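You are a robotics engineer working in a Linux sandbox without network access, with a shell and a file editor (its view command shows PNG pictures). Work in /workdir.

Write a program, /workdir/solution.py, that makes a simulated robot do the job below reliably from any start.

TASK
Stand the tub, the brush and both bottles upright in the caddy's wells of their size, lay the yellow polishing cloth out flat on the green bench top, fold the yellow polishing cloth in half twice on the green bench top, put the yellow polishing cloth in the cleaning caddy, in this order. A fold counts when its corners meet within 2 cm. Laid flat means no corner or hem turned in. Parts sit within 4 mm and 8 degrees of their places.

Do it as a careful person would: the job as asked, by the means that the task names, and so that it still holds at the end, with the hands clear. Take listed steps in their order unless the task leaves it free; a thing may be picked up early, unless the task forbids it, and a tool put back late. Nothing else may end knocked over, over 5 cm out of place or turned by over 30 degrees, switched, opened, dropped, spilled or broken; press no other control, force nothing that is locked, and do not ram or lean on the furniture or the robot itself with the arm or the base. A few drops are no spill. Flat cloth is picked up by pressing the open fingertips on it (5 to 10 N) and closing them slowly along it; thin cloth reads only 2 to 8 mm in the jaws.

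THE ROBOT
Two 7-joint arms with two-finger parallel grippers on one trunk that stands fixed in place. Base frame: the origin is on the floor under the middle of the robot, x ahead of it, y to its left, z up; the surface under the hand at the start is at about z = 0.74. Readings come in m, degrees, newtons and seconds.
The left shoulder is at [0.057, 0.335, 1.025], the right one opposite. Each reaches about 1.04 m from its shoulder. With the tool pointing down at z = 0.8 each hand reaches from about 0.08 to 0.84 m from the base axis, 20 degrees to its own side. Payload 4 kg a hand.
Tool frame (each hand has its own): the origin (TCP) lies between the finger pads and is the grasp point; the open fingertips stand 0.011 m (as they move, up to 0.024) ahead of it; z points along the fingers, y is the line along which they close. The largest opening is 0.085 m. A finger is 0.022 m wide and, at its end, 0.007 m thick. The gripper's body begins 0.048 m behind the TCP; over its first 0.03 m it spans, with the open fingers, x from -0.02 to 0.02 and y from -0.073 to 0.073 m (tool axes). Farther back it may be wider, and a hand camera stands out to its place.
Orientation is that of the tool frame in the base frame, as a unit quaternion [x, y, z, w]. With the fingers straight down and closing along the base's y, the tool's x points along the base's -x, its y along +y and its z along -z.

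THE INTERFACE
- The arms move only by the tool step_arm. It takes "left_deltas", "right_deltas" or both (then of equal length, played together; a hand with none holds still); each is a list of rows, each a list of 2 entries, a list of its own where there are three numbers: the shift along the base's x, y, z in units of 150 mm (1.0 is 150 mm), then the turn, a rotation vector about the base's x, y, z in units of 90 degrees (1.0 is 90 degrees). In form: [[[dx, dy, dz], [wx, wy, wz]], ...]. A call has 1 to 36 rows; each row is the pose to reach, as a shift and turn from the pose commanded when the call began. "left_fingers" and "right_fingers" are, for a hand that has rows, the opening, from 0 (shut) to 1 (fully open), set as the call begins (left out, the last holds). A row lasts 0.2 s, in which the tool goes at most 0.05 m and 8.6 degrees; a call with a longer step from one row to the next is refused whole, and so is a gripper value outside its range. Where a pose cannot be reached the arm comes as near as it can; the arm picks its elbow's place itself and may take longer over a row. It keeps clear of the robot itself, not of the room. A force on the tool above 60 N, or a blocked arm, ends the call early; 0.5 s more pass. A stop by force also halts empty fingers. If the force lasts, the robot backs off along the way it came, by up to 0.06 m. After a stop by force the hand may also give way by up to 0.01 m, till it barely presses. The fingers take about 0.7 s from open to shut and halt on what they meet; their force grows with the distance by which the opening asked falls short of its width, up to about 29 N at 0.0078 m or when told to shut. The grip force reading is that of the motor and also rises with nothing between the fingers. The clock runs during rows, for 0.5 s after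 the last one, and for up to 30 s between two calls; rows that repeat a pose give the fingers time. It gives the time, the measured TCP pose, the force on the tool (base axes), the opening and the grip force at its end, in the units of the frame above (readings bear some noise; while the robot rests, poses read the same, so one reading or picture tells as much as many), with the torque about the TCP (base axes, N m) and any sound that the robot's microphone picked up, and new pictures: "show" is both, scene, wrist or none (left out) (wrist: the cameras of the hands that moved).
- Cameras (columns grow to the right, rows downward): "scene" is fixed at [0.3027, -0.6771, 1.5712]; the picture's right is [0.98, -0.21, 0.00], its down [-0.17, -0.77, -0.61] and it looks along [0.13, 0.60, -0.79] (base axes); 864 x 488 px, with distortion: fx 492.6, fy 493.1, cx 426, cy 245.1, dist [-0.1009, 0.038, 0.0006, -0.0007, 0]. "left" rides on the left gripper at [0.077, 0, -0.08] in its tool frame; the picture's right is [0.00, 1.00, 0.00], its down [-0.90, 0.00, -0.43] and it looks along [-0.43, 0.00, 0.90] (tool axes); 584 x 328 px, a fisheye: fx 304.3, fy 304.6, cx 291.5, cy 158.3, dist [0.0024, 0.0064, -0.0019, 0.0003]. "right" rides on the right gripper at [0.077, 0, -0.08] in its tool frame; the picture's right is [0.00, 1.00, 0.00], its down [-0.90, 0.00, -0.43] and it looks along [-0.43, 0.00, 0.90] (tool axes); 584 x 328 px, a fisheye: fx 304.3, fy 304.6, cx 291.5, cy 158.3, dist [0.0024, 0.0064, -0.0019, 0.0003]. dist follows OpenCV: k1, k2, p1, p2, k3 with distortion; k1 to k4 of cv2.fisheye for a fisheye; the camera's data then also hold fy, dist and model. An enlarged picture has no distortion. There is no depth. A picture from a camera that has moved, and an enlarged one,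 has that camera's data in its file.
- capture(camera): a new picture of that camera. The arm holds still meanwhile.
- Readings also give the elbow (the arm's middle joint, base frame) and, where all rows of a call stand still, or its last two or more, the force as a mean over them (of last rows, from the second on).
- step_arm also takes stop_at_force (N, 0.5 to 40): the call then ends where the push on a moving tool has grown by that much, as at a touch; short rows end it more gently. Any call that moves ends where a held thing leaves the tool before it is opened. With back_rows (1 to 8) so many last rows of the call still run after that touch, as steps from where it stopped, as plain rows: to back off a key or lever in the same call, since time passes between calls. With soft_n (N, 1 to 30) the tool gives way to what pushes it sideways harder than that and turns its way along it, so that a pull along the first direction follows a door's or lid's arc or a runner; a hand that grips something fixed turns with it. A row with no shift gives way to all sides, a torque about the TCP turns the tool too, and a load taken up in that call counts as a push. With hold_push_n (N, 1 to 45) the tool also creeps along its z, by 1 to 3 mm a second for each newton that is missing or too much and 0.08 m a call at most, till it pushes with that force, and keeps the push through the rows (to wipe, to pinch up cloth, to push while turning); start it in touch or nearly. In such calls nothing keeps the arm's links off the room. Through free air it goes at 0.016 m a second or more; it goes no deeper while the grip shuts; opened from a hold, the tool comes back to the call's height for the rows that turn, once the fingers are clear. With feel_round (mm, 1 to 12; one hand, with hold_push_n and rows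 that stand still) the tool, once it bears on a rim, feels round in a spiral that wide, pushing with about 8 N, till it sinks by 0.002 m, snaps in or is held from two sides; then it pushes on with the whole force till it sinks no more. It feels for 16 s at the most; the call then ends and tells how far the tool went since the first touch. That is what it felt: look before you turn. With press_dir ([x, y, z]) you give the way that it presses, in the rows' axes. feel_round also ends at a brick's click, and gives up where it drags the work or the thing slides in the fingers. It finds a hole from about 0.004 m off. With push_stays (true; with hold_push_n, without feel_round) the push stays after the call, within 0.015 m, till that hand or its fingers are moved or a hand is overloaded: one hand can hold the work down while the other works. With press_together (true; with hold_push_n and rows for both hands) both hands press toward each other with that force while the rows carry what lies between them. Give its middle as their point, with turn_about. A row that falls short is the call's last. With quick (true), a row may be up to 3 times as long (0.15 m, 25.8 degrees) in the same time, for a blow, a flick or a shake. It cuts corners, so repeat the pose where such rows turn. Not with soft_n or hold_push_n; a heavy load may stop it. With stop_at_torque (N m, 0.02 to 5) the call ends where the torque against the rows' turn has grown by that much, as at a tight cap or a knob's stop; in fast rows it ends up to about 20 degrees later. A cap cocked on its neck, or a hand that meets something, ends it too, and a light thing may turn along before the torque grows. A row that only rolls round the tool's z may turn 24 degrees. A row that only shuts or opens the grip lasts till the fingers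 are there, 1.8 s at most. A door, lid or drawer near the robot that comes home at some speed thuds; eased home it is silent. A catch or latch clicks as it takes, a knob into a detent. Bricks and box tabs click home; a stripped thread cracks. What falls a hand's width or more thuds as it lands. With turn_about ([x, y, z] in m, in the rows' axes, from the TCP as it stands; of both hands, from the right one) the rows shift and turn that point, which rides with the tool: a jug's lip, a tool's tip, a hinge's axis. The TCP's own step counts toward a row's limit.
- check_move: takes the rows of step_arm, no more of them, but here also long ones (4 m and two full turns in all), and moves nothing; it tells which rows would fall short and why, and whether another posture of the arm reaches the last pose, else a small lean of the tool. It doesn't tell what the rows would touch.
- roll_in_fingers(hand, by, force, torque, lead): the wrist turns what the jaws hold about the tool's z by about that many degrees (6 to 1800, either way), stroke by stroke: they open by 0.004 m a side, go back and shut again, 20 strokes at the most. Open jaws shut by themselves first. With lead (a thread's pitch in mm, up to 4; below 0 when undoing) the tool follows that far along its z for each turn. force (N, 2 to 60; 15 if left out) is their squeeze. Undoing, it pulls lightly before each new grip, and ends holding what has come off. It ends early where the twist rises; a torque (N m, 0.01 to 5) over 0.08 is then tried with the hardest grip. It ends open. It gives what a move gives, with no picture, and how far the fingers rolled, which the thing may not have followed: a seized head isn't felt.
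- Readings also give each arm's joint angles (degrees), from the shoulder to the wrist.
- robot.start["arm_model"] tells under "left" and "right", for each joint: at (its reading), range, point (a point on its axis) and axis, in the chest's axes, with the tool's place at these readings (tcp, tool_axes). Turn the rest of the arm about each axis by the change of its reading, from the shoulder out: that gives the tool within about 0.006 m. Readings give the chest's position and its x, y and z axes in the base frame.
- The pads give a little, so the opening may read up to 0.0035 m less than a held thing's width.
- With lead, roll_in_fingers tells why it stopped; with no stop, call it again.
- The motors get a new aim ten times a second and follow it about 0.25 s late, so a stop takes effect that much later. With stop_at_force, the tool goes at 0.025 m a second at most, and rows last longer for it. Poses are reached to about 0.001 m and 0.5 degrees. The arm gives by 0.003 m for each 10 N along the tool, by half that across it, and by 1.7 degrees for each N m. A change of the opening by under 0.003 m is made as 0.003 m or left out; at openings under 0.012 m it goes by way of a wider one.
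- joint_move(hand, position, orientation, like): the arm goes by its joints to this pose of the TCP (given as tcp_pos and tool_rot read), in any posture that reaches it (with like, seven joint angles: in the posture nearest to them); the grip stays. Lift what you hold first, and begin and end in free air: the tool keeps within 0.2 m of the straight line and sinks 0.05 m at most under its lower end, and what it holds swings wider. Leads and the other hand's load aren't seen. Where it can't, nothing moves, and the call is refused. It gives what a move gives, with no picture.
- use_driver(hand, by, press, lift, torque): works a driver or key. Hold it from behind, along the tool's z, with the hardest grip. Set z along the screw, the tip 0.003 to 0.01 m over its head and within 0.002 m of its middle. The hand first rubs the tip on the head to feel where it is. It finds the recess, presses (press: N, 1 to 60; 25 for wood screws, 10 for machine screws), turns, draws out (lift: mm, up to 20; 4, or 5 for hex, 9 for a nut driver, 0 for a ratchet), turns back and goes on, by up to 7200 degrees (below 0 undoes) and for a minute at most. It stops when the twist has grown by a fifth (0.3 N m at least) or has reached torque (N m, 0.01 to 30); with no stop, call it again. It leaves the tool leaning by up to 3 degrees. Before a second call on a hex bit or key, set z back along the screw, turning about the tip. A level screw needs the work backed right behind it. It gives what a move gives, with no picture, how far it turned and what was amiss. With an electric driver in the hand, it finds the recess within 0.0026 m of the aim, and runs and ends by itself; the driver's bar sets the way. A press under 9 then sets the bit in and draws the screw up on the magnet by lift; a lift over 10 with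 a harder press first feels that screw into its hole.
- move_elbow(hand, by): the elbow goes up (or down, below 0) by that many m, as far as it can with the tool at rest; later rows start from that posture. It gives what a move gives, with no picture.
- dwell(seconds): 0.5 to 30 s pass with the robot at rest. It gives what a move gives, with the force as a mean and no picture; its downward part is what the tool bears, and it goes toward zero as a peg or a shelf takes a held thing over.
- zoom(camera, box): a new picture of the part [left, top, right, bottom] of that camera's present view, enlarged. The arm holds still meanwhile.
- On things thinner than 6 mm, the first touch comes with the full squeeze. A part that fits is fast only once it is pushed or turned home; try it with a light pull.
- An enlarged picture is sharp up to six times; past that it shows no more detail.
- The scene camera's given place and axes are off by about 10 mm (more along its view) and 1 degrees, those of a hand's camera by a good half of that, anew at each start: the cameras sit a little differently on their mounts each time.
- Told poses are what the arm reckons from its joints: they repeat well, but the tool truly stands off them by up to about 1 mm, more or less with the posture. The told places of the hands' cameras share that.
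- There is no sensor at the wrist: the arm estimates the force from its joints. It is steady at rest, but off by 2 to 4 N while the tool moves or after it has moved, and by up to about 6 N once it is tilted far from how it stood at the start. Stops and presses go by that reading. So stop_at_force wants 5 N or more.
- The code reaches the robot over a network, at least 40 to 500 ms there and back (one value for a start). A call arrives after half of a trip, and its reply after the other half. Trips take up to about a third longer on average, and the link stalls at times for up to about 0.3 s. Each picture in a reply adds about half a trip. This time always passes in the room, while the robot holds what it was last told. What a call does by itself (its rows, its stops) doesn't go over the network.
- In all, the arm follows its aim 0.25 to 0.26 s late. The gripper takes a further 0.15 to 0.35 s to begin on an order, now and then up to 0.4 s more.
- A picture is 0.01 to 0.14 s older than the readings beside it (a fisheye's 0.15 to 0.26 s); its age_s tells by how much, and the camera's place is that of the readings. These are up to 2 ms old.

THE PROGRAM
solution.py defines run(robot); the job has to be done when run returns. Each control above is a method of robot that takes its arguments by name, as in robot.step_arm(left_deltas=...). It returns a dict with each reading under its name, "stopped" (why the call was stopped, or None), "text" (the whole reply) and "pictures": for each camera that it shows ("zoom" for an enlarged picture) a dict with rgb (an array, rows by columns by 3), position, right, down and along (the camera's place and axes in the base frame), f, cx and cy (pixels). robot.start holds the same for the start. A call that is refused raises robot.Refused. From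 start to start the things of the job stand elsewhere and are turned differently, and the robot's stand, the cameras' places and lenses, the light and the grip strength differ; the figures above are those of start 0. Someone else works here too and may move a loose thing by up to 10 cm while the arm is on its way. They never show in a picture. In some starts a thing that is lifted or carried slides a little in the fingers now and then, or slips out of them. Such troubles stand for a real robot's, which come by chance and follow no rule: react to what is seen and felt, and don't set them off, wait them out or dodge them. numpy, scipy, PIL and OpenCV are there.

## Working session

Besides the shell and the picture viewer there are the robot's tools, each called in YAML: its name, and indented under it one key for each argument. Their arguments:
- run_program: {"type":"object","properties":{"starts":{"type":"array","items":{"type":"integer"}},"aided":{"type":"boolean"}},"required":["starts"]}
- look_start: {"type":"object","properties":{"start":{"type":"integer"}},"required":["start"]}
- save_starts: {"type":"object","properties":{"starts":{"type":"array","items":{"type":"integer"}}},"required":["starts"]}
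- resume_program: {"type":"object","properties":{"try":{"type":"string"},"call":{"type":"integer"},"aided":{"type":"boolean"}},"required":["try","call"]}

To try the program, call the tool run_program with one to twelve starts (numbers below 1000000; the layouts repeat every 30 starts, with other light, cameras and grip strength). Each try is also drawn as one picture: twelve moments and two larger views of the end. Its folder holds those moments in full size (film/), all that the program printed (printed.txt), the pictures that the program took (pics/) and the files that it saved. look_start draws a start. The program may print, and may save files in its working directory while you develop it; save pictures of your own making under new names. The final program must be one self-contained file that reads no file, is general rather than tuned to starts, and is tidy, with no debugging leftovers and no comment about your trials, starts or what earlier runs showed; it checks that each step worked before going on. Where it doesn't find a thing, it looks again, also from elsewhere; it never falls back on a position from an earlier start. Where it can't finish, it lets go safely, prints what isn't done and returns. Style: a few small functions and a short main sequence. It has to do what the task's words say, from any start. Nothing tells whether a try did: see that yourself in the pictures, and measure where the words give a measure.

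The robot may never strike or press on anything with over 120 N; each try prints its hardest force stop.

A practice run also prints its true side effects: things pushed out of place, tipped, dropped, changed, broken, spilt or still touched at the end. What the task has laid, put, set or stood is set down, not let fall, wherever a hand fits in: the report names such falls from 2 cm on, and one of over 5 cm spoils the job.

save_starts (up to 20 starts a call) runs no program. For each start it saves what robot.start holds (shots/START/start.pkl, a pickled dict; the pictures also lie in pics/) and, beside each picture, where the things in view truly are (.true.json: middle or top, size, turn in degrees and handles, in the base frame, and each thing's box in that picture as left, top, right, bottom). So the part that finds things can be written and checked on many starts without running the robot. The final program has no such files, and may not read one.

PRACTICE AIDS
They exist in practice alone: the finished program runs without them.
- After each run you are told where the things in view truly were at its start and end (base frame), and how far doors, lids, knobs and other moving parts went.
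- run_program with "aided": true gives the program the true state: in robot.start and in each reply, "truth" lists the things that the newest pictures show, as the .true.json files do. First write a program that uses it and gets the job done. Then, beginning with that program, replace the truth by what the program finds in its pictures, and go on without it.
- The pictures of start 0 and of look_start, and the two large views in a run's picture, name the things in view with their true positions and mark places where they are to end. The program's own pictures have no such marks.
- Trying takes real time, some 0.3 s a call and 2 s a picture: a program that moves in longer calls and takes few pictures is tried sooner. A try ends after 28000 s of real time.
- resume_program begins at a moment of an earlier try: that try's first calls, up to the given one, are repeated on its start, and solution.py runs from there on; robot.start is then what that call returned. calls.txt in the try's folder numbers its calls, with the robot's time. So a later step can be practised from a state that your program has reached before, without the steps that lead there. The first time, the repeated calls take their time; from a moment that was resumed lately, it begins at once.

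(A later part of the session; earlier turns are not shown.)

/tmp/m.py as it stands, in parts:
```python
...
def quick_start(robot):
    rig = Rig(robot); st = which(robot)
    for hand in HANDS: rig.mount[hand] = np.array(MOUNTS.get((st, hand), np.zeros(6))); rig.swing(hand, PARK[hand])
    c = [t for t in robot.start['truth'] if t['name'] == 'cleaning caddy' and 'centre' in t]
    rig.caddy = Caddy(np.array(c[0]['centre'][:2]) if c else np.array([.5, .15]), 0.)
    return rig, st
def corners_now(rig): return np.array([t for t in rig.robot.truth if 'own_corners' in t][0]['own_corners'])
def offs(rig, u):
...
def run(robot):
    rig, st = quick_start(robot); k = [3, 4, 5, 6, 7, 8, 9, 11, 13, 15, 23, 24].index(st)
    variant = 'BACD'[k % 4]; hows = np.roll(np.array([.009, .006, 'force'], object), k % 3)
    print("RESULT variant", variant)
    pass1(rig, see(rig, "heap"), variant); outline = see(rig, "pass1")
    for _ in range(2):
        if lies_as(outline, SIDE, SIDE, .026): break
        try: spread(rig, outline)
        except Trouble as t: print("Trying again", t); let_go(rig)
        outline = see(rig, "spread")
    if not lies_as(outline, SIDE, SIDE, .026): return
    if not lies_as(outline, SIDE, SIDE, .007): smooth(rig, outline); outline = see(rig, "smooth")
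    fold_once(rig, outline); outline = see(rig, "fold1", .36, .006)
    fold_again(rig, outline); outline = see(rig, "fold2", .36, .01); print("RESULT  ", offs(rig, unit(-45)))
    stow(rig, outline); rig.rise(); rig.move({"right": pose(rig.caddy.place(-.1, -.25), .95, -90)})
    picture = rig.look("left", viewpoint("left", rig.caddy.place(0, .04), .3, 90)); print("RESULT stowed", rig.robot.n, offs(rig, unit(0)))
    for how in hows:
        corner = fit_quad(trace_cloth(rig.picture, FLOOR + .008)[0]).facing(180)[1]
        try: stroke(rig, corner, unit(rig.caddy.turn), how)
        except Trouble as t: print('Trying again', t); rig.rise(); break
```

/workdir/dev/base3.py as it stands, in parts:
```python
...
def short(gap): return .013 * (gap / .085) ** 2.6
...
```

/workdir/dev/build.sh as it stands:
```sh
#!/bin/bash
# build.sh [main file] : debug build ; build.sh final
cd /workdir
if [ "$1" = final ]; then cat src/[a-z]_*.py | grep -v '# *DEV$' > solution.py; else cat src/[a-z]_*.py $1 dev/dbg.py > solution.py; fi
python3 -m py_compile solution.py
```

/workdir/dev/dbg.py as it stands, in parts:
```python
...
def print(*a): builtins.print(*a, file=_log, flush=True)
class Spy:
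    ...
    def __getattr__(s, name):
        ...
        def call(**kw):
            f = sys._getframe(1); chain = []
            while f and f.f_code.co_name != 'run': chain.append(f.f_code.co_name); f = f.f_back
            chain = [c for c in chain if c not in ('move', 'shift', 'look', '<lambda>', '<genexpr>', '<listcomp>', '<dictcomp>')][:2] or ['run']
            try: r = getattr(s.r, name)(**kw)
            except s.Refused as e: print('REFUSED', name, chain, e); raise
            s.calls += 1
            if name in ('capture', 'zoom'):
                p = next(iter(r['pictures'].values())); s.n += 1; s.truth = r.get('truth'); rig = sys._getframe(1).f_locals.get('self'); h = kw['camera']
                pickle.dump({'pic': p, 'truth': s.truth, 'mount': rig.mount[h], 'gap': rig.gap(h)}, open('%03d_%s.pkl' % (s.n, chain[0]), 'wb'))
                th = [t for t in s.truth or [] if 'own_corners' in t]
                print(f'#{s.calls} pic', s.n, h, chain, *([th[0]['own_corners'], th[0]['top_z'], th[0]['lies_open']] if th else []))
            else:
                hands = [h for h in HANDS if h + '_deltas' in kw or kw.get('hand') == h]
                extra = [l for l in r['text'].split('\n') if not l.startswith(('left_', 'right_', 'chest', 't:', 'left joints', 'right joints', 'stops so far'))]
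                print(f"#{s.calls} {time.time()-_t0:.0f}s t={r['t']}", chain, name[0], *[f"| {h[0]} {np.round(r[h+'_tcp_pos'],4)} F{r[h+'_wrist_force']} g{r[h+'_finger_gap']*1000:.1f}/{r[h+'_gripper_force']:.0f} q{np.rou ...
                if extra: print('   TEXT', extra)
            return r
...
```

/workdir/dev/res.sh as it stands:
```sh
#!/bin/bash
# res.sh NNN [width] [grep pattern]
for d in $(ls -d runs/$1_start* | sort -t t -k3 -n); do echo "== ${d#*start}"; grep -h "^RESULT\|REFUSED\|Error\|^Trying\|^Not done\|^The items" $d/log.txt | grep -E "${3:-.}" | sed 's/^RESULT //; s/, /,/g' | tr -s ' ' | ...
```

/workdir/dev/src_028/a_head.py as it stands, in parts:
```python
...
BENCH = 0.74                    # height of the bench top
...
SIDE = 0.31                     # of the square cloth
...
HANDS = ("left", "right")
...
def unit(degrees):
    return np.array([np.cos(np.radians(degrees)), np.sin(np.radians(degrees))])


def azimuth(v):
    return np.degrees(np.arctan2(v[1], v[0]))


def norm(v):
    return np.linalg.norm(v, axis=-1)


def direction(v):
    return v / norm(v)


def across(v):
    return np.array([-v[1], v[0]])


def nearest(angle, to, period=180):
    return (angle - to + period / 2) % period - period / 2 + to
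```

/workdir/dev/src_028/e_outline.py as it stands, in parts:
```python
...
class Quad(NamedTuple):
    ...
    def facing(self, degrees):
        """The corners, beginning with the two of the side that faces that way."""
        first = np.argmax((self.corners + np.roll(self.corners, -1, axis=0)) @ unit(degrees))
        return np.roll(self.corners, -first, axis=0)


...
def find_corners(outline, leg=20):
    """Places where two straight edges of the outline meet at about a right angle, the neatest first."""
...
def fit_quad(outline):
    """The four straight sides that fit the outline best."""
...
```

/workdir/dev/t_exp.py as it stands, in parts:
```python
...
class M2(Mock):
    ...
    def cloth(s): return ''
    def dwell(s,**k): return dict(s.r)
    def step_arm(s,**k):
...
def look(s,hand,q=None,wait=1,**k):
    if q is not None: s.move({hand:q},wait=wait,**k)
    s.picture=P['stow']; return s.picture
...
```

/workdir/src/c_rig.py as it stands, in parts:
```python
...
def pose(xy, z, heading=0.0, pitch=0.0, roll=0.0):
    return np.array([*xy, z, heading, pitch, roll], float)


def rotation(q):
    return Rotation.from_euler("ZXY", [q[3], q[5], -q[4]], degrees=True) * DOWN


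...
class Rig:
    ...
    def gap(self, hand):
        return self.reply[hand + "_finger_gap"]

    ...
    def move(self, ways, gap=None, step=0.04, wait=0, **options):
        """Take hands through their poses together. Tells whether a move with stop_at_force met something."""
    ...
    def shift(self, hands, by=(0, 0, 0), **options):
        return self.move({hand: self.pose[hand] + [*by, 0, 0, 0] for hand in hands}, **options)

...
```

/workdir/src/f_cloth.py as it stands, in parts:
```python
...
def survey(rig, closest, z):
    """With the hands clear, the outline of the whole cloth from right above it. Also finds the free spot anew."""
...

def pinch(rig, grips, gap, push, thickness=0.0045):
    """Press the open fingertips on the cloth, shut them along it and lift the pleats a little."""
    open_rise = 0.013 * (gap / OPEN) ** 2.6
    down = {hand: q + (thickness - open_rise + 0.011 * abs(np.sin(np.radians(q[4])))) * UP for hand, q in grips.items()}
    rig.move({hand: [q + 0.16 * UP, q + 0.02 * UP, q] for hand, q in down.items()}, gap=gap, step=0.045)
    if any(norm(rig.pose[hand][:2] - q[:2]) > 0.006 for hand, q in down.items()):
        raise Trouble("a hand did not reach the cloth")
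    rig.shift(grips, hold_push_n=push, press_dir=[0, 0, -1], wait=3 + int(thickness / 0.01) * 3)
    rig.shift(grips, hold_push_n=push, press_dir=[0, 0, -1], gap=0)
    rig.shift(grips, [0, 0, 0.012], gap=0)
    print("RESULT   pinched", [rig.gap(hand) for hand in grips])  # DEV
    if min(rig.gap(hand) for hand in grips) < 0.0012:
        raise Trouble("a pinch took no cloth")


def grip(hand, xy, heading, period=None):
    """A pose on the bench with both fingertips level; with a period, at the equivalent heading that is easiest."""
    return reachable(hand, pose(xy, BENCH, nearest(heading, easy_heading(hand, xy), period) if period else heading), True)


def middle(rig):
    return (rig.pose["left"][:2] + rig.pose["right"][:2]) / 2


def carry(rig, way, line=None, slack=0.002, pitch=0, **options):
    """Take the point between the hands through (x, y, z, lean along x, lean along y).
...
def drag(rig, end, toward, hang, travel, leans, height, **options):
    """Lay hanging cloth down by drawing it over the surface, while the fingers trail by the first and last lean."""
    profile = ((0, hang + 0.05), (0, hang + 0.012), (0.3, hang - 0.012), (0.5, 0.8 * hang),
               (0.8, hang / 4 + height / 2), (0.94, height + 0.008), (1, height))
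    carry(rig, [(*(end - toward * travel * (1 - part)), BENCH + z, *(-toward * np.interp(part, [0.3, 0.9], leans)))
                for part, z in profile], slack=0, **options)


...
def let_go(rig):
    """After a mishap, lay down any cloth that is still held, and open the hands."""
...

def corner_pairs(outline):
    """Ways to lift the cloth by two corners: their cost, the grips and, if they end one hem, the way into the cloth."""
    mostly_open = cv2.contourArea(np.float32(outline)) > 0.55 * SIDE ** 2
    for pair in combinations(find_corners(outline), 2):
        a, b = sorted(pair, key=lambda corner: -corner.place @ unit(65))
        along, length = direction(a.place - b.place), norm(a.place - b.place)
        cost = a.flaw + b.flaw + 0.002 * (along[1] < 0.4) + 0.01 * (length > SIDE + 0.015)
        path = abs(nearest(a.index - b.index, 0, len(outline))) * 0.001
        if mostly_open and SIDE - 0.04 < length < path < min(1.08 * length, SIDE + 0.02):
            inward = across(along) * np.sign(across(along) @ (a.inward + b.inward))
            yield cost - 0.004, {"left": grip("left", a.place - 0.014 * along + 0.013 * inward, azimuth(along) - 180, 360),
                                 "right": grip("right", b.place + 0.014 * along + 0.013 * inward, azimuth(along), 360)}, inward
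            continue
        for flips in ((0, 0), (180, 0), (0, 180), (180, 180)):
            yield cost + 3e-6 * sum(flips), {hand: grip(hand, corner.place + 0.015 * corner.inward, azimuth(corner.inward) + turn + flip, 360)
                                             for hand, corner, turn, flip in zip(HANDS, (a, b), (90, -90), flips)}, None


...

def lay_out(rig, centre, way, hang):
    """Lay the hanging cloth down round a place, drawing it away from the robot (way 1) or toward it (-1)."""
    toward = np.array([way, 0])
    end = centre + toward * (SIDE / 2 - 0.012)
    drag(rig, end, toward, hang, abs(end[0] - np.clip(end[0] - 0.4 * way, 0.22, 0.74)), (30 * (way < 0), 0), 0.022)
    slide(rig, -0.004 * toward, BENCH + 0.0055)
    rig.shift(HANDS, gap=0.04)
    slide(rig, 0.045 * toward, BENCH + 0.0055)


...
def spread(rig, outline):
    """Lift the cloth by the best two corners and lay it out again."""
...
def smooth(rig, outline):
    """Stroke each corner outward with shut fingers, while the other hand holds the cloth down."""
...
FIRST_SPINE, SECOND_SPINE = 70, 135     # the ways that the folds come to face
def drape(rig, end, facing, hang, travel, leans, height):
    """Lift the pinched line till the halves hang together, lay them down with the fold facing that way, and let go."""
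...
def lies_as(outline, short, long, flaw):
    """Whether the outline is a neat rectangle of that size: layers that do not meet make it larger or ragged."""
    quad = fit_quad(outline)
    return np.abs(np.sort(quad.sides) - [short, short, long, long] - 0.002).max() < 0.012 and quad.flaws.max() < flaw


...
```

```bash
cd /workdir; cp -r src dev/src_029; python3 - <<'E'
import re
p='src/f_cloth.py'; s=open(p).read()
a=s.index('def corner_pairs'); b=s.index('def lay_out')
s=s[:a]+'''def corner_grip(hand, corner, toward, inset, flip=0):
    """A pinch whose pleat runs along that edge of the corner which points most nearly that way."""
    side = 45 * np.sign(across(corner.inward) @ toward)
    hem, edge = azimuth(corner.inward) + side, azimuth(corner.inward) - side
    return grip(hand, corner.place + inset * unit(hem) + 0.013 * unit(edge), hem + flip, 360)


def corner_pairs(outline):
    """Ways to lift the cloth by two corners: their cost, the grips and, if they end one hem, the way into the cloth."""
    mostly_open = cv2.contourArea(np.float32(outline)) > 0.55 * SIDE ** 2
    for pair in combinations(find_corners(outline), 2):
        a, b = sorted(pair, key=lambda corner: -corner.place @ unit(65))
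        along, length = direction(a.place - b.place), norm(a.place - b.place)
        cost = a.flaw + b.flaw + 0.002 * (along[1] < 0.4) + 0.01 * (length > SIDE + 0.015)
        path = abs(nearest(a.index - b.index, 0, len(outline))) * 0.001
        if mostly_open and SIDE - 0.04 < length < path < min(1.08 * length, SIDE + 0.02):
            inward = across(along) * np.sign(across(along) @ (a.inward + b.inward))
            yield cost - 0.004 + 0.2 * max(SIDE - 0.012 - length, 0), {
                "left": grip("left", a.place - 0.014 * along + 0.013 * inward, azimuth(along) - 180, 360),
                "right": grip("right", b.place + 0.014 * along + 0.013 * inward, azimuth(along), 360)}, inward
            continue
        for k, flips in enumerate(((0, 180), (0, 0), (180, 180), (180, 0))):
            yield cost + 2e-4 * k, {"left": corner_grip("left", a, -along, 0.009, flips[0]),
                                    "right": corner_grip("right", b, along, RIGHT_INSET, flips[1])}, None


RIGHT_INSET = 0.014


def stretch(rig):
    """Draw the hands apart till the cloth is taut, and bring them side by side. Returns by how much the span is short."""
    arm = rig.pose["left"][:2] - middle(rig)
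    spare = np.r_[direction(arm) * max(SIDE / 2 - 0.015 - norm(arm), 0), 0, 0, 0, 0]
    rig.move({"left": rig.pose["left"] + spare, "right": rig.pose["right"] - spare}, step=0.005, stop_at_force=9)
    half = norm(rig.pose["left"][:2] - middle(rig)) - 0.004
    print("RESULT   span %.3f" % (2 * half), [rig.gap(hand) for hand in HANDS])  # DEV
    if half < 0.1 or arm[1] < 0.4 * norm(arm):
        carry(rig, [(*middle(rig), 1.1), (*rig.spot, 1.1)], 90)
    else:
        rig.move({hand: pose(rig.spot + [0, side * half], 1.1, nearest(90, rig.pose[hand][3] + 90 - azimuth(arm)))
                  for hand, side in zip(HANDS, (1, -1))})
    return SIDE - 0.03 - 2 * half


'''+s[b:]
s=s.replace('''def pinch(rig, grips, gap, push, thickness=0.0045):''','''def pinch(rig, grips, gap, push, thickness=0.0045, hold=0.0):''')
s=s.replace('''press_dir=[0, 0, -1], gap=0)
    rig.shift(grips, [0, 0, 0.012], gap=0)''','''press_dir=[0, 0, -1], gap=hold)
    rig.shift(grips, [0, 0, 0.012], gap=None if hold else 0)''')
open(p,'w').write(s)
E
cat > dev/e19.py <<'E'
def see(rig, tag, closest=.58, z=.003):
    outline = survey(rig, closest, BENCH + z); quad = fit_quad(outline)
    print("RESULT", tag, rig.robot.n, np.int32(quad.sides * 1000), np.int32(quad.flaws * 1000), rig.robot.cloth()); return outline
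def m(rig, tag, u=None):
    rig.robot.capture(camera="scene") if u is not False else None
    th = [t for t in rig.robot.truth or [] if 'own_corners' in t]
    if not th: rig.look("right")
    print("PHASE", tag, rig.robot.n, corners_now(rig).tolist(), [rig.gap(h) for h in HANDS], [rig.reply[h + "_gripper_force"] for h in HANDS], [np.round(rig.pose[h][:3], 4).tolist() for h in HANDS])
def fold1(rig, outline, bias):
    left, right = fit_quad(outline).facing(90).reshape(2, 2, 2).mean(axis=1)
    along = direction(right - left); off = -bias * across(along)
    pinch(rig, {"left": grip("left", left + 0.0155 * along + off, azimuth(along)), "right": grip("right", right - 0.0155 * along + off, azimuth(along))}, 0.04, 7)
    drape(rig, rig.spot + [0.015, 0.095], FIRST_SPINE, 0.14, 0.26, (20, 0), 0.014)
def fold2(rig, outline, opening, hold):
    spine, hems = fit_quad(outline).facing(FIRST_SPINE).reshape(2, 2, 2)
    along = across(direction(spine[0] - spine[1])); left = spine.mean(axis=0); right = left - along * (along @ (left - hems.mean(axis=0)))
    m(rig, "f2 before", False)
    pinch(rig, {"left": grip("left", left - 0.0175 * along, azimuth(along)), "right": grip("right", right + 0.0175 * along, azimuth(along) - 180)}, opening, 8, 0.005, hold)
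    m(rig, "f2 pinched")
    toward, top, end = unit(135), BENCH + .17, rig.spot + [.02, 0]
    carry(rig, [(*middle(rig), top), (*(end - toward * .21), top, *(-toward * 40))], 45, step=0.025)
    m(rig, "f2 hang")
    drag(rig, end, toward, .12, .21, (40, 45), .02, step=0.02)
    m(rig, "f2 laid")
    rig.shift(HANDS, gap=0.025)
    rig.move({hand: [np.r_[q[:3] - rotation(q).apply([0, 0, 0.03]), q[3:]], np.r_[q[:3] + [*(.035 * toward), .09], q[3], q[4:] / 2]] for hand, q in rig.pose.items()}, step=0.02)
def transfer(rig, outline, inset, opening, hold, tag):
    right, left = fit_quad(outline).facing(SECOND_SPINE)[1::-1]
    along = direction(left - right); inward = -inset * across(along)
    m(rig, tag + " before", False)
    pinch(rig, {"left": grip("left", left - 0.0195 * along + inward, azimuth(along)), "right": grip("right", right + 0.0195 * along + inward, azimuth(along) - 180)}, opening, 10, 0.009, hold)
    m(rig, tag + " pinched")
    toward = unit(135); end = rig.spot - .02 * toward; hang = .155 - inset - .032
    carry(rig, [(*middle(rig), .9), (*(end - 0.145 * toward), .9, *(-30 * toward))], 45, step=0.03)
    m(rig, tag + " hang")
    drag(rig, end, toward, hang, 0.145, (30, 0), 0.01, step=0.015)
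    m(rig, tag + " laid")
    rig.shift(HANDS, gap=0.04, wait=2)
    m(rig, tag + " open")
    rig.shift(HANDS, [*(0.06 * toward), .002], step=0.01)
def run(robot):
    global RIGHT_INSET
    rig, st = quick_start(robot); k = [3, 4, 5, 6, 7, 8, 9, 11, 13, 15, 23, 24].index(st)
    RIGHT_INSET = (.014, .009)[k // 4 % 2]
    outline = see(rig, "heap")
    for _ in range(3):
        try: spread(rig, outline)
        except Trouble as t: print("Trying again", t); let_go(rig)
        outline = see(rig, "spread")
        if lies_as(outline, SIDE, SIDE, .026): break
    else: return
    if not lies_as(outline, SIDE, SIDE, .007): smooth(rig, outline); outline = see(rig, "smooth")
    fold1(rig, outline, .003); outline = see(rig, "fold1", .36, .006)
    v = ((.07, .0045), (.07, .0075), (.07, .0105), (.055, .0075))[k % 4]; print("RESULT variant", v)
    fold2(rig, outline, *v); outline = see(rig, "fold2", .36, .01); m(rig, "f2 done", False)
    T = [(.035, .085, .010), (.05, .085, .020), (.038, .06, .012), (.035, .085, .018), (.05, .085, .012), (.038, .06, .018)]
    for j in range(2):
        i = (k + k // 6 + 3 * j) % 6; tag = "t%d" % i
        try: transfer(rig, outline, *T[i], tag)
        except Trouble as t: print("Trying again", t); rig.shift(HANDS, gap=.04)
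        outline = see(rig, "stow", .36, .01); m(rig, tag + " done", False)
        if not lies_as(outline, SIDE / 2, SIDE / 2, .03): break
E
cat dev/known.py dev/e19.py > /tmp/m.py; dev/build.sh /tmp/m.py
sed -i 's/    def dwell(s,\*\*k): return dict(s.r)/    def dwell(s,**k): return dict(s.r)\n    def capture(s,**k): return {}/' dev/t_exp.py; python3 dev/t_exp.py dev/e19.py 2>&1 | grep -v "^PHASE" | cut -c1-200 | tail -40
```

```text
RESULT   grips [ 0.49  -0.235] [0.362, -0.288, 0.74, 7.719, 0.0, 0.0] [0.437, -0.392, 0.74, -42.344, 0.0, 0.0] None
RESULT   pinched [0.003, 0.003]
RESULT   span 0.272 [0.003, 0.003]
RESULT   pinched [0.003, 0.003]
RESULT   hanging [0.003, 0.003]
RESULT variant (0.07, 0.0045)
RESULT   pinched [0.003, 0.003]
RESULT   pinched [0.003, 0.003]
time 114.0 {'pinch': np.float64(0.039), 'carry': np.float64(0.046), 'rise': np.float64(0.046), 'fold2': np.float64(0.046), 'transfer': np.float64(0.047)}
RESULT   grips [ 0.49  -0.235] [0.362, -0.288, 0.74, 7.719, 0.0, 0.0] [0.437, -0.392, 0.74, -42.344, 0.0, 0.0] None
RESULT   pinched [0.003, 0.003]
RESULT   span 0.272 [0.003, 0.003]
RESULT   pinched [0.003, 0.003]
RESULT   hanging [0.003, 0.003]
RESULT variant (0.07, 0.0075)
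RESULT   pinched [0.003, 0.003]
RESULT   pinched [0.003, 0.003]
time 114.0 {'pinch': np.float64(0.039), 'carry': np.float64(0.046), 'rise': np.float64(0.046), 'fold2': np.float64(0.046), 'transfer': np.float64(0.047)}
RESULT   grips [ 0.49  -0.235] [0.362, -0.288, 0.74, 7.719, 0.0, 0.0] [0.437, -0.392, 0.74, -42.344, 0.0, 0.0] None
RESULT   pinched [0.003, 0.003]
RESULT   span 0.272 [0.003, 0.003]
RESULT   pinched [0.003, 0.003]
RESULT   hanging [0.003, 0.003]
RESULT variant (0.07, 0.0105)
RESULT   pinched [0.003, 0.003]
RESULT   pinched [0.003, 0.003]
time 113.8 {'pinch': np.float64(0.039), 'carry': np.float64(0.046), 'rise': np.float64(0.046), 'fold2': np.float64(0.046), 'transfer': np.float64(0.047)}
RESULT   grips [ 0.49  -0.235] [0.362, -0.288, 0.74, 7.719, 0.0, 0.0] [0.437, -0.392, 0.74, -42.344, 0.0, 0.0] None
RESULT   pinched [0.003, 0.003]
RESULT   span 0.272 [0.003, 0.003]
RESULT   pinched [0.003, 0.003]
RESULT   hanging [0.003, 0.003]
RESULT variant (0.055, 0.0075)
RESULT   pinched [0.003, 0.003]
RESULT   pinched [0.003, 0.003]
time 114.0 {'pinch': np.float64(0.039), 'carry': np.float64(0.046), 'rise': np.float64(0.046), 'fold2': np.float64(0.046), 'transfer': np.float64(0.047)}
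```

run_program:
  starts: [3,4,5,6,7,8,9,11,13,15,23,24]
  aided: true

```text
start 3: the program ran to its end; ended at 161 s after 60 calls; force stops 0; side effects: polishing cloth is still touched; picture: runs/030_start3/film.png
truly, at the start (base frame, m): cleaning caddy middle [0.553, 0.17, 0.754], turned -91.0 degrees; green swab tub middle [0.357, 0.254, 0.78], turned -90.0 degrees; blue screen spray middle [0.357, 0.124, 0.792], turned -90.0 degrees; red keyboard brush middle [0.357, 0.186, 0.78], turned -90.0 degrees; orange dropper bottle middle [0.358, 0.066, 0.779], turned -90.0 degrees; yellow polishing cloth middle [0.495, -0.237, 0.759], its own corners [[0.562, -0.26, 0.741], [0.572, -0.166, 0.741], [0.405, -0.254, 0.741], [0.491, -0.363, 0.741]], 25% lying open; green bench top top [0.63, -0.255, 0.74], turned -90.0 degrees; cleaning caddy top [0.554, 0.204, 0.744], turned -91.0 degrees; bottle tray middle [0.357, 0.166, 0.744], turned -90.0 degrees
truly, at the end (base frame, m): cleaning caddy middle [0.553, 0.17, 0.754], turned -91.0 degrees; green swab tub middle [0.357, 0.254, 0.78], turned -90.0 degrees; blue screen spray middle [0.357, 0.124, 0.792], turned -90.0 degrees; red keyboard brush middle [0.357, 0.186, 0.78], turned -90.0 degrees; orange dropper bottle middle [0.358, 0.066, 0.779], turned -90.0 degrees; yellow polishing cloth middle [0.476, -0.147, 0.745], its own corners [[0.575, -0.262, 0.745], [0.335, -0.177, 0.741], [0.326, -0.17, 0.741], [0.575, -0.254, 0.746]], 42% lying open; green bench top top [0.63, -0.255, 0.74], turned -90.0 degrees; cleaning caddy top [0.554, 0.204, 0.744], turned -91.0 degrees; bottle tray middle [0.357, 0.166, 0.744], turned -90.0 degrees

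start 4: the program ran to its end; ended at 114 s after 44 calls; force stops 0; side effects: none; picture: runs/030_start4/film.png
truly, at the start (base frame, m): cleaning caddy middle [0.44, 0.063, 0.754], turned -92.0 degrees; green swab tub middle [0.258, 0.167, 0.78], turned -92.0 degrees; blue screen spray middle [0.252, 0.037, 0.792], turned -92.0 degrees; red keyboard brush middle [0.255, 0.099, 0.78], turned -92.0 degrees; orange dropper bottle middle [0.25, -0.021, 0.779], turned -92.0 degrees; yellow polishing cloth middle [0.395, -0.337, 0.759], its own corners [[0.462, -0.36, 0.741], [0.472, -0.266, 0.741], [0.305, -0.354, 0.741], [0.391, -0.463, 0.741]], 25% lying open; green bench top top [0.53, -0.355, 0.74], turned -90.0 degrees; cleaning caddy top [0.441, 0.097, 0.744], turned -92.0 degrees; bottle tray middle [0.254, 0.079, 0.744], turned -92.0 degrees
truly, at the end (base frame, m): cleaning caddy middle [0.44, 0.063, 0.754], turned -92.0 degrees; green swab tub middle [0.258, 0.167, 0.78], turned -92.0 degrees; blue screen spray middle [0.252, 0.037, 0.792], turned -92.0 degrees; red keyboard brush middle [0.255, 0.099, 0.78], turned -92.0 degrees; orange dropper bottle middle [0.25, -0.021, 0.779], turned -92.0 degrees; yellow polishing cloth middle [0.563, -0.297, 0.751], its own corners [[0.425, -0.286, 0.741], [0.654, -0.145, 0.741], [0.435, -0.284, 0.746], [0.677, -0.431, 0.741]], 39% lying open; green bench top top [0.53, -0.355, 0.74], turned -90.0 degrees; cleaning caddy top [0.441, 0.097, 0.744], turned -92.0 degrees

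start 5: the program ran to its end; ended at 171 s after 60 calls; force stops 0; side effects: polishing cloth is still touched; picture: runs/030_start5/film.png
truly, at the start (base frame, m): cleaning caddy middle [0.555, 0.17, 0.754], turned -90.0 degrees; green swab tub middle [0.361, 0.256, 0.78], turned -90.0 degrees; blue screen spray middle [0.361, 0.126, 0.792], turned -90.0 degrees; red keyboard brush middle [0.361, 0.188, 0.78], turned -90.0 degrees; orange dropper bottle middle [0.36, 0.068, 0.779], turned -90.0 degrees; yellow polishing cloth middle [0.495, -0.237, 0.759], its own corners [[0.562, -0.26, 0.741], [0.572, -0.166, 0.741], [0.405, -0.254, 0.741], [0.491, -0.363, 0.741]], 25% lying open; green bench top top [0.63, -0.255, 0.74], turned -90.0 degrees; cleaning caddy top [0.555, 0.204, 0.744], turned -90.0 degrees; bottle tray middle [0.361, 0.168, 0.744], turned -90.0 degrees
truly, at the end (base frame, m): cleaning caddy middle [0.555, 0.17, 0.754], turned -90.0 degrees; green swab tub middle [0.361, 0.256, 0.78], turned -90.0 degrees; blue screen spray middle [0.361, 0.126, 0.792], turned -90.0 degrees; red keyboard brush middle [0.361, 0.188, 0.78], turned -90.0 degrees; orange dropper bottle middle [0.36, 0.068, 0.779], turned -90.0 degrees; yellow polishing cloth middle [0.481, -0.147, 0.746], its own corners [[0.576, -0.263, 0.743], [0.336, -0.168, 0.741], [0.332, -0.164, 0.741], [0.578, -0.256, 0.744]], 42% lying open; green bench top top [0.63, -0.255, 0.74], turned -90.0 degrees; cleaning caddy top [0.555, 0.204, 0.744], turned -90.0 degrees; bottle tray middle [0.361, 0.168, 0.744], turned -90.0 degrees

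start 6: the program ran to its end; ended at 150 s after 56 calls; force stops 0; side effects: none; picture: runs/030_start6/film.png
truly, at the start (base frame, m): cleaning caddy middle [0.549, 0.18, 0.754], turned -90.0 degrees; green swab tub middle [0.351, 0.28, 0.78], turned -88.0 degrees; blue screen spray middle [0.355, 0.15, 0.792], turned -88.0 degrees; red keyboard brush middle [0.353, 0.212, 0.78], turned -88.0 degrees; orange dropper bottle middle [0.357, 0.092, 0.779], turned -88.0 degrees; yellow polishing cloth middle [0.495, -0.237, 0.759], its own corners [[0.562, -0.26, 0.741], [0.572, -0.166, 0.741], [0.405, -0.254, 0.741], [0.491, -0.363, 0.741]], 25% lying open; green bench top top [0.63, -0.255, 0.74], turned -90.0 degrees; cleaning caddy top [0.549, 0.214, 0.744], turned -90.0 degrees; bottle tray middle [0.354, 0.192, 0.744], turned -88.0 degrees
truly, at the end (base frame, m): cleaning caddy middle [0.549, 0.18, 0.754], turned -90.0 degrees; green swab tub middle [0.351, 0.28, 0.78], turned -88.0 degrees; blue screen spray middle [0.355, 0.15, 0.792], turned -88.0 degrees; red keyboard brush middle [0.353, 0.212, 0.78], turned -88.0 degrees; orange dropper bottle middle [0.357, 0.092, 0.779], turned -88.0 degrees; yellow polishing cloth middle [0.605, -0.211, 0.751], its own corners [[0.643, -0.204, 0.741], [0.664, -0.037, 0.741], [0.442, -0.189, 0.741], [0.586, -0.318, 0.757]], 45% lying open; green bench top top [0.63, -0.255, 0.74], turned -90.0 degrees; cleaning caddy top [0.549, 0.214, 0.744], turned -90.0 degrees; bottle tray middle [0.354, 0.192, 0.744], turned -88.0 degrees

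start 7: the program ran to its end; ended at 176 s after 63 calls; force stops 0; side effects: polishing cloth is still touched; picture: runs/030_start7/film.png
truly, at the start (base frame, m): cleaning caddy middle [0.44, 0.168, 0.754], turned -88.0 degrees; green swab tub middle [0.268, 0.258, 0.78], turned -90.0 degrees; blue screen spray middle [0.268, 0.128, 0.792], turned -90.0 degrees; red keyboard brush middle [0.268, 0.19, 0.78], turned -90.0 degrees; orange dropper bottle middle [0.268, 0.07, 0.779], turned -90.0 degrees; yellow polishing cloth middle [0.395, -0.237, 0.759], its own corners [[0.462, -0.26, 0.741], [0.472, -0.166, 0.741], [0.305, -0.254, 0.741], [0.391, -0.363, 0.741]], 25% lying open; green bench top top [0.53, -0.255, 0.74], turned -90.0 degrees; cleaning caddy top [0.439, 0.202, 0.744], turned -88.0 degrees; bottle tray middle [0.268, 0.17, 0.744], turned -90.0 degrees
truly, at the end (base frame, m): cleaning caddy middle [0.44, 0.168, 0.754], turned -88.0 degrees; green swab tub middle [0.268, 0.258, 0.78], turned -90.0 degrees; blue screen spray middle [0.268, 0.128, 0.792], turned -90.0 degrees; red keyboard brush middle [0.268, 0.19, 0.78], turned -90.0 degrees; orange dropper bottle middle [0.268, 0.07, 0.779], turned -90.0 degrees; yellow polishing cloth middle [0.482, -0.15, 0.746], its own corners [[0.576, -0.266, 0.744], [0.343, -0.176, 0.741], [0.336, -0.168, 0.742], [0.576, -0.259, 0.744]], 41% lying open; green bench top top [0.53, -0.255, 0.74], turned -90.0 degrees; cleaning caddy top [0.439, 0.202, 0.744], turned -88.0 degrees; bottle tray middle [0.268, 0.17, 0.744], turned -90.0 degrees

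start 8: the program ran to its end; ended at 163 s after 63 calls; force stops 0; side effects: polishing cloth is still touched; picture: runs/030_start8/film.png
truly, at the start (base frame, m): cleaning caddy middle [0.6, 0.162, 0.754], turned -90.0 degrees; green swab tub middle [0.403, 0.246, 0.78], turned -90.0 degrees; blue screen spray middle [0.404, 0.116, 0.792], turned -90.0 degrees; red keyboard brush middle [0.404, 0.178, 0.78], turned -90.0 degrees; orange dropper bottle middle [0.405, 0.058, 0.779], turned -90.0 degrees; yellow polishing cloth middle [0.545, -0.237, 0.759], its own corners [[0.612, -0.26, 0.741], [0.622, -0.166, 0.741], [0.455, -0.254, 0.741], [0.541, -0.363, 0.741]], 25% lying open; green bench top top [0.68, -0.255, 0.74], turned -90.0 degrees; cleaning caddy top [0.6, 0.196, 0.744], turned -90.0 degrees; bottle tray middle [0.404, 0.158, 0.744], turned -90.0 degrees
truly, at the end (base frame, m): cleaning caddy middle [0.6, 0.162, 0.754], turned -90.0 degrees; green swab tub middle [0.403, 0.246, 0.78], turned -90.0 degrees; blue screen spray middle [0.404, 0.116, 0.792], turned -90.0 degrees; red keyboard brush middle [0.404, 0.178, 0.78], turned -90.0 degrees; orange dropper bottle middle [0.405, 0.058, 0.779], turned -90.0 degrees; yellow polishing cloth middle [0.525, -0.149, 0.746], its own corners [[0.622, -0.262, 0.749], [0.384, -0.171, 0.742], [0.377, -0.167, 0.741], [0.62, -0.258, 0.747]], 42% lying open; green bench top top [0.68, -0.255, 0.74], turned -90.0 degrees; cleaning caddy top [0.6, 0.196, 0.744], turned -90.0 degrees; bottle tray middle [0.404, 0.158, 0.744], turned -90.0 degrees

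start 9: the program ran to its end; ended at 178 s after 59 calls; force stops 0; side effects: none; picture: runs/030_start9/film.png
truly, at the start (base frame, m): cleaning caddy middle [0.502, 0.157, 0.754], turned -88.0 degrees; green swab tub middle [0.311, 0.287, 0.78], turned -88.0 degrees; blue screen spray middle [0.315, 0.157, 0.792], turned -88.0 degrees; red keyboard brush middle [0.313, 0.219, 0.78], turned -88.0 degrees; orange dropper bottle middle [0.317, 0.099, 0.779], turned -88.0 degrees; yellow polishing cloth middle [0.445, -0.237, 0.759], its own corners [[0.512, -0.26, 0.741], [0.522, -0.166, 0.741], [0.355, -0.254, 0.741], [0.441, -0.363, 0.741]], 25% lying open; green bench top top [0.58, -0.255, 0.74], turned -90.0 degrees; cleaning caddy top [0.501, 0.191, 0.744], turned -88.0 degrees; bottle tray middle [0.314, 0.199, 0.744], turned -88.0 degrees
truly, at the end (base frame, m): cleaning caddy middle [0.502, 0.157, 0.754], turned -88.0 degrees; green swab tub middle [0.311, 0.287, 0.78], turned -88.0 degrees; blue screen spray middle [0.315, 0.157, 0.792], turned -88.0 degrees; red keyboard brush middle [0.313, 0.219, 0.78], turned -88.0 degrees; orange dropper bottle middle [0.317, 0.099, 0.779], turned -88.0 degrees; yellow polishing cloth middle [0.566, -0.157, 0.745], its own corners [[0.68, -0.035, 0.757], [0.495, 0.01, 0.741], [0.367, -0.243, 0.743], [0.65, -0.342, 0.763]], 80% lying open; green bench top top [0.58, -0.255, 0.74], turned -90.0 degrees; cleaning caddy top [0.501, 0.191, 0.744], turned -88.0 degrees; bottle tray middle [0.314, 0.199, 0.744], turned -88.0 degrees

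start 11: the program ran to its end; ended at 153 s after 60 calls; force stops 0; side effects: polishing cloth is still touched; picture: runs/030_start11/film.png
truly, at the start (base frame, m): cleaning caddy middle [0.555, 0.22, 0.754], turned -90.0 degrees; green swab tub middle [0.363, 0.331, 0.78], turned -90.0 degrees; blue screen spray middle [0.362, 0.201, 0.792], turned -90.0 degrees; red keyboard brush middle [0.363, 0.263, 0.78], turned -90.0 degrees; orange dropper bottle middle [0.362, 0.143, 0.779], turned -90.0 degrees; yellow polishing cloth middle [0.495, -0.187, 0.759], its own corners [[0.562, -0.21, 0.741], [0.572, -0.116, 0.741], [0.405, -0.204, 0.741], [0.491, -0.313, 0.741]], 25% lying open; green bench top top [0.63, -0.205, 0.74], turned -90.0 degrees; cleaning caddy top [0.555, 0.254, 0.744], turned -90.0 degrees; bottle tray middle [0.362, 0.243, 0.744], turned -90.0 degrees
truly, at the end (base frame, m): cleaning caddy middle [0.555, 0.22, 0.754], turned -90.0 degrees; green swab tub middle [0.363, 0.331, 0.78], turned -90.0 degrees; blue screen spray middle [0.362, 0.201, 0.792], turned -90.0 degrees; red keyboard brush middle [0.363, 0.263, 0.78], turned -90.0 degrees; orange dropper bottle middle [0.362, 0.143, 0.779], turned -90.0 degrees; yellow polishing cloth middle [0.482, -0.091, 0.744], its own corners [[0.591, -0.2, 0.75], [0.334, -0.108, 0.743], [0.325, -0.119, 0.741], [0.586, -0.205, 0.748]], 45% lying open; green bench top top [0.63, -0.205, 0.74], turned -90.0 degrees; cleaning caddy top [0.555, 0.254, 0.744], turned -90.0 degrees; bottle tray middle [0.362, 0.243, 0.744], turned -90.0 degrees

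start 13: the program ran to its end; ended at 167 s after 60 calls; force stops 0; side effects: polishing cloth is still touched; picture: runs/030_start13/film.png
truly, at the start (base frame, m): cleaning caddy middle [0.495, 0.158, 0.754], turned -91.0 degrees; green swab tub middle [0.308, 0.288, 0.78], turned -90.0 degrees; blue screen spray middle [0.309, 0.158, 0.792], turned -90.0 degrees; red keyboard brush middle [0.308, 0.22, 0.78], turned -90.0 degrees; orange dropper bottle middle [0.309, 0.1, 0.779], turned -90.0 degrees; yellow polishing cloth middle [0.445, -0.237, 0.759], its own corners [[0.512, -0.26, 0.741], [0.522, -0.166, 0.741], [0.355, -0.254, 0.741], [0.441, -0.363, 0.741]], 25% lying open; green bench top top [0.58, -0.255, 0.74], turned -90.0 degrees; cleaning caddy top [0.496, 0.192, 0.744], turned -91.0 degrees; bottle tray middle [0.308, 0.2, 0.744], turned -90.0 degrees
truly, at the end (base frame, m): cleaning caddy middle [0.495, 0.158, 0.754], turned -91.0 degrees; green swab tub middle [0.308, 0.288, 0.78], turned -90.0 degrees; blue screen spray middle [0.309, 0.158, 0.792], turned -90.0 degrees; red keyboard brush middle [0.308, 0.22, 0.78], turned -90.0 degrees; orange dropper bottle middle [0.309, 0.1, 0.779], turned -90.0 degrees; yellow polishing cloth middle [0.482, -0.153, 0.746], its own corners [[0.579, -0.268, 0.742], [0.34, -0.178, 0.741], [0.333, -0.165, 0.746], [0.58, -0.258, 0.745]], 42% lying open; green bench top top [0.58, -0.255, 0.74], turned -90.0 degrees; cleaning caddy top [0.496, 0.192, 0.744], turned -91.0 degrees; bottle tray middle [0.308, 0.2, 0.744], turned -90.0 degrees

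start 15: the program ran to its end; ended at 171 s after 63 calls; force stops 0; side effects: polishing cloth is still touched; picture: runs/030_start15/film.png
truly, at the start (base frame, m): cleaning caddy middle [0.499, 0.114, 0.754], turned -90.0 degrees; green swab tub middle [0.324, 0.199, 0.78], turned -91.0 degrees; blue screen spray middle [0.32, 0.069, 0.792], turned -91.0 degrees; red keyboard brush middle [0.322, 0.131, 0.78], turned -91.0 degrees; orange dropper bottle middle [0.319, 0.011, 0.779], turned -91.0 degrees; yellow polishing cloth middle [0.445, -0.287, 0.759], its own corners [[0.512, -0.31, 0.741], [0.522, -0.216, 0.741], [0.355, -0.304, 0.741], [0.441, -0.413, 0.741]], 25% lying open; green bench top top [0.58, -0.305, 0.74], turned -90.0 degrees; cleaning caddy top [0.5, 0.148, 0.744], turned -90.0 degrees; bottle tray middle [0.321, 0.111, 0.744], turned -91.0 degrees
truly, at the end (base frame, m): cleaning caddy middle [0.499, 0.114, 0.754], turned -90.0 degrees; green swab tub middle [0.324, 0.199, 0.78], turned -91.0 degrees; blue screen spray middle [0.32, 0.069, 0.792], turned -91.0 degrees; red keyboard brush middle [0.322, 0.131, 0.78], turned -91.0 degrees; orange dropper bottle middle [0.319, 0.011, 0.779], turned -91.0 degrees; yellow polishing cloth middle [0.478, -0.2, 0.746], its own corners [[0.57, -0.319, 0.742], [0.336, -0.223, 0.741], [0.329, -0.216, 0.741], [0.574, -0.311, 0.745]], 42% lying open; green bench top top [0.58, -0.305, 0.74], turned -90.0 degrees; cleaning caddy top [0.5, 0.148, 0.744], turned -90.0 degrees; bottle tray middle [0.321, 0.111, 0.744], turned -91.0 degrees

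start 23: the program ran to its end; ended at 206 s after 80 calls; force stops 0; side effects: polishing cloth is still touched; picture: runs/030_start23/film.png
truly, at the start (base frame, m): cleaning caddy middle [0.505, 0.27, 0.754], turned -90.0 degrees; green swab tub middle [0.331, 0.367, 0.78], turned -91.0 degrees; blue screen spray middle [0.329, 0.237, 0.792], turned -91.0 degrees; red keyboard brush middle [0.33, 0.299, 0.78], turned -91.0 degrees; orange dropper bottle middle [0.327, 0.179, 0.779], turned -91.0 degrees; yellow polishing cloth middle [0.445, -0.137, 0.759], its own corners [[0.512, -0.16, 0.741], [0.522, -0.066, 0.741], [0.355, -0.154, 0.741], [0.441, -0.263, 0.741]], 25% lying open; green bench top top [0.58, -0.155, 0.74], turned -90.0 degrees; cleaning caddy top [0.505, 0.304, 0.744], turned -90.0 degrees; bottle tray middle [0.33, 0.279, 0.744], turned -91.0 degrees
truly, at the end (base frame, m): cleaning caddy middle [0.505, 0.27, 0.754], turned -90.0 degrees; green swab tub middle [0.331, 0.367, 0.78], turned -91.0 degrees; blue screen spray middle [0.329, 0.237, 0.792], turned -91.0 degrees; red keyboard brush middle [0.33, 0.299, 0.78], turned -91.0 degrees; orange dropper bottle middle [0.327, 0.179, 0.779], turned -91.0 degrees; yellow polishing cloth middle [0.484, -0.041, 0.746], its own corners [[0.579, -0.155, 0.744], [0.346, -0.068, 0.741], [0.342, -0.065, 0.741], [0.578, -0.152, 0.743]], 42% lying open; green bench top top [0.58, -0.155, 0.74], turned -90.0 degrees; cleaning caddy top [0.505, 0.304, 0.744], turned -90.0 degrees; bottle tray middle [0.33, 0.279, 0.744], turned -91.0 degrees

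start 24: the program ran to its end; ended at 162 s after 63 calls; force stops 0; side effects: polishing cloth is still touched; picture: runs/030_start24/film.png
truly, at the start (base frame, m): cleaning caddy middle [0.54, 0.059, 0.754], turned -89.0 degrees; green swab tub middle [0.352, 0.177, 0.78], turned -89.0 degrees; blue screen spray middle [0.354, 0.047, 0.792], turned -89.0 degrees; red keyboard brush middle [0.353, 0.109, 0.78], turned -89.0 degrees; orange dropper bottle middle [0.355, -0.011, 0.779], turned -89.0 degrees; yellow polishing cloth middle [0.495, -0.337, 0.759], its own corners [[0.562, -0.36, 0.741], [0.572, -0.266, 0.741], [0.405, -0.354, 0.741], [0.491, -0.463, 0.741]], 25% lying open; green bench top top [0.63, -0.355, 0.74], turned -90.0 degrees; cleaning caddy top [0.54, 0.093, 0.744], turned -89.0 degrees; bottle tray middle [0.353, 0.089, 0.744], turned -89.0 degrees
truly, at the end (base frame, m): cleaning caddy middle [0.54, 0.059, 0.754], turned -89.0 degrees; green swab tub middle [0.352, 0.177, 0.78], turned -89.0 degrees; blue screen spray middle [0.354, 0.047, 0.792], turned -89.0 degrees; red keyboard brush middle [0.353, 0.109, 0.78], turned -89.0 degrees; orange dropper bottle middle [0.355, -0.011, 0.779], turned -89.0 degrees; yellow polishing cloth middle [0.482, -0.264, 0.744], its own corners [[0.584, -0.383, 0.748], [0.333, -0.292, 0.741], [0.329, -0.281, 0.741], [0.586, -0.378, 0.748]], 45% lying open; green bench top top [0.63, -0.355, 0.74], turned -90.0 degrees; cleaning caddy top [0.54, 0.093, 0.744], turned -89.0 degrees; bottle tray middle [0.353, 0.089, 0.744], turned -89.0 degrees
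```

```bash
cd /workdir; tail -12 runs/030_start7/log.txt | cut -c1-300; dev/res.sh 030 150 'span|spread|smooth|fold1|Trying'; grep -h "PHASE f2 pinched" runs/030_start*/log.txt | cut -c1-220
```

```text
  File "solution.py", line 990, in fold2
    m(rig, "f2 pinched")
    ~^^^^^^^^^^^^^^^^^^^
  File "solution.py", line 976, in m
    rig.robot.capture(camera="scene") if u is not False else None
    ~~~~~~~~~~~~~~~~~^^^^^^^^^^^^^^^^
  File "solution.py", line 1057, in call
    pickle.dump({'pic': p, 'truth': s.truth, 'mount': rig.mount[h], 'gap': rig.gap(h)}, open('%03d_%s.pkl' % (s.n, chain[0]), 'wb'))
                                                      ^^^^^^^^^
AttributeError: 'NoneType' object has no attribute 'mount'

RESULT CRASH
== 3
 span 0.245 [0.0024,0.0024]
spread 2 [254 320 313 299] [ 5 8 14 24] TRUE open 0.89 top 0.775 edges [262,313,305,294] diag [425,403] z [0,0,8,0]
spread 3 [312 312 314 313] [3 4 3 4] TRUE open 0.99 top 0.75 edges [311,314,311,312] diag [445,437] z [0,0,5,0]
fold1 7 [156 313 155 316] [2 2 4 4] TRUE open 0.51 top 0.754 edges [9,316,3,316] diag [319,313] z [3,0,0,5]
== 4
Trying again a pose was out of reach
spread 4 [168 221 217 49] [23 28 23 20] TRUE open 0.25 top 0.803 edges [125,94,188,138] diag [157,213] z [0,0,0,0]
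 span 0.271 [0.0032,0.0024]
spread 5 [289 211 95 181] [33 20 15 39] TRUE open 0.37 top 0.783 edges [286,264,266,279] diag [10,292] z [0,0,4,0]
Trying again a pinch took no cloth
spread 6 [293 210 99 191] [35 21 17 43] TRUE open 0.39 top 0.779 edges [290,268,259,283] diag [11,286] z [0,0,5,0]
== 5
 span 0.248 [0.0024,0.0029]
spread 2 [255 317 313 303] [ 3 7 15 24] TRUE open 0.89 top 0.773 edges [268,312,308,295] diag [429,406] z [0,0,3,0]
spread 3 [314 311 312 314] [2 3 2 5] TRUE open 0.98 top 0.749 edges [312,313,313,312] diag [447,436] z [0,0,2,0]
fold1 7 [157 314 155 318] [1 1 5 3] TRUE open 0.52 top 0.755 edges [8,315,4,315] diag [319,312] z [2,0,0,3]
== 6
 span 0.273 [0.0029,0.0]
spread 3 [ 23 320 172 319] [14 13 23 6] TRUE open 0.31 top 0.773 edges [48,123,270,268] diag [264,162] z [0,2,11,31]
 span 0.161 [0.0032,0.0029]
spread 4 [147 176 286 290] [10 19 16 8] TRUE open 0.47 top 0.78 edges [131,90,282,240] diag [292,196] z [27,1,0,0]
 span 0.272 [0.0026,0.0045]
spread 5 [ 1 346 312 274] [27 24 19 26] TRUE open 0.45 top 0.783 edges [128,168,269,193] diag [201,292] z [0,0,0,16]
== 7
 span 0.251 [0.0024,0.0024]
spread 3 [262 319 313 299] [ 5 7 13 26] TRUE open 0.91 top 0.772 edges [267,314,309,302] diag [431,411] z [0,0,5,0]
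spread 4 [312 311 313 311] [3 3 2 3] TRUE open 1.0 top 0.751 edges [311,315,312,311] diag [446,437] z [0,0,5,1]
fold1 8 [156 313 155 317] [1 1 5 5] TRUE open 0.52 top 0.756 edges [9,317,4,315] diag [320,312] z [2,0,0,4]
== 8
 span 0.245 [0.0024,0.0024]
spread 3 [257 316 310 298] [ 4 7 12 23] TRUE open 0.91 top 0.774 edges [270,313,311,291] diag [429,408] z [2,0,5,0]
spread 4 [312 311 310 310] [3 4 3 6] TRUE open 1.0 top 0.75 edges [308,311,312,311] diag [443,434] z [4,0,4,0]
fold1 8 [155 312 154 315] [1 2 5 6] TRUE open 0.51 top 0.754 edges [6,315,4,314] diag [318,310] z [7,2,0,5]
== 9
 span 0.272 [0.0022,0.0]
spread 3 [166 234 183 371] [14 54 11 45] TRUE open 0.34 top 0.784 edges [126,45,308,251] diag [264,137] z [0,1,0,26]
 span 0.291 [0.003,0.0096]
Trying again a pose was out of reach
spread 4 [141 288 156 253] [28 21 14 29] TRUE open 0.39 top 0.777 edges [291,128,110,62] diag [232,165] z [2,0,1,0]
 span 0.271 [0.0019,0.0022]
spread 5 [186 312 327 331] [18 5 26 15] TRUE open 0.8 top 0.769 edges [308,191,283,300] diag [376,385] z [16,0,2,22]
== 11
 span 0.265 [0.0029,0.0024]
spread 2 [263 316 316 298] [ 5 6 13 26] TRUE open 0.91 top 0.773 edges [262,314,306,302] diag [429,408] z [0,0,9,0]
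spread 3 [313 312 312 311] [2 3 3 4] TRUE open 0.99 top 0.748 edges [309,311,312,313] diag [441,439] z [0,0,6,0]
fold1 7 [155 314 151 320] [ 3 4 3 10] TRUE open 0.51 top 0.759 edges [8,316,16,314] diag [319,311] z [9,2,0,7]
== 13
 span 0.243 [0.0024,0.0024]
spread 2 [253 316 312 300] [10 8 16 27] TRUE open 0.89 top 0.773 edges [260,313,300,296] diag [421,406] z [0,0,3,0]
spread 3 [312 312 312 313] [5 3 2 5] TRUE open 1.0 top 0.749 edges [311,314,310,310] diag [442,437] z [0,0,0,0]
fold1 7 [155 313 154 317] [1 1 4 5] TRUE open 0.51 top 0.756 edges [11,316,6,315] diag [318,313] z [1,3,4,4]
== 15
 span 0.247 [0.0022,0.0022]
spread 3 [271 317 309 301] [ 5 6 12 22] TRUE open 0.92 top 0.772 edges [277,314,308,304] diag [430,420] z [0,0,4,0]
spread 4 [313 312 311 310] [3 3 2 3] TRUE open 0.99 top 0.748 edges [311,311,312,314] diag [444,438] z [0,0,4,0]
fold1 8 [157 314 154 316] [1 2 4 4] TRUE open 0.51 top 0.754 edges [9,318,3,317] diag [321,314] z [3,1,0,4]
== 23
 span 0.268 [0.0024,0.0021]
spread 4 [301 315 314 260] [ 5 4 7 20] TRUE open 0.89 top 0.768 edges [278,313,305,298] diag [439,405] z [0,0,9,0]
spread 5 [308 293 313 273] [ 9 4 4 13] TRUE open 0.89 top 0.769 edges [260,315,281,306] diag [427,396] z [0,0,0,0]
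spread 6 [315 312 313 312] [2 5 4 4] TRUE open 1.0 top 0.754 edges [311,312,307,313] diag [440,439] z [0,0,13,0]
fold1 10 [156 316 153 319] [1 2 6 6] TRUE open 0.51 top 0.755 edges [6,314,4,314] diag [318,310] z [2,0,0,1]
== 24
 span 0.266 [0.0024,0.0024]
spread 3 [310 240 313 316] [14 3 8 11] TRUE open 0.87 top 0.765 edges [299,310,195,267] diag [320,420] z [1,0,12,0]
spread 4 [310 307 312 310] [5 4 3 3] TRUE open 0.98 top 0.749 edges [310,311,313,309] diag [439,439] z [0,0,0,0]
fold1 8 [156 311 155 316] [1 1 5 6] TRUE open 0.51 top 0.756 edges [6,315,2,312] diag [314,313] z [7,0,0,7]
```

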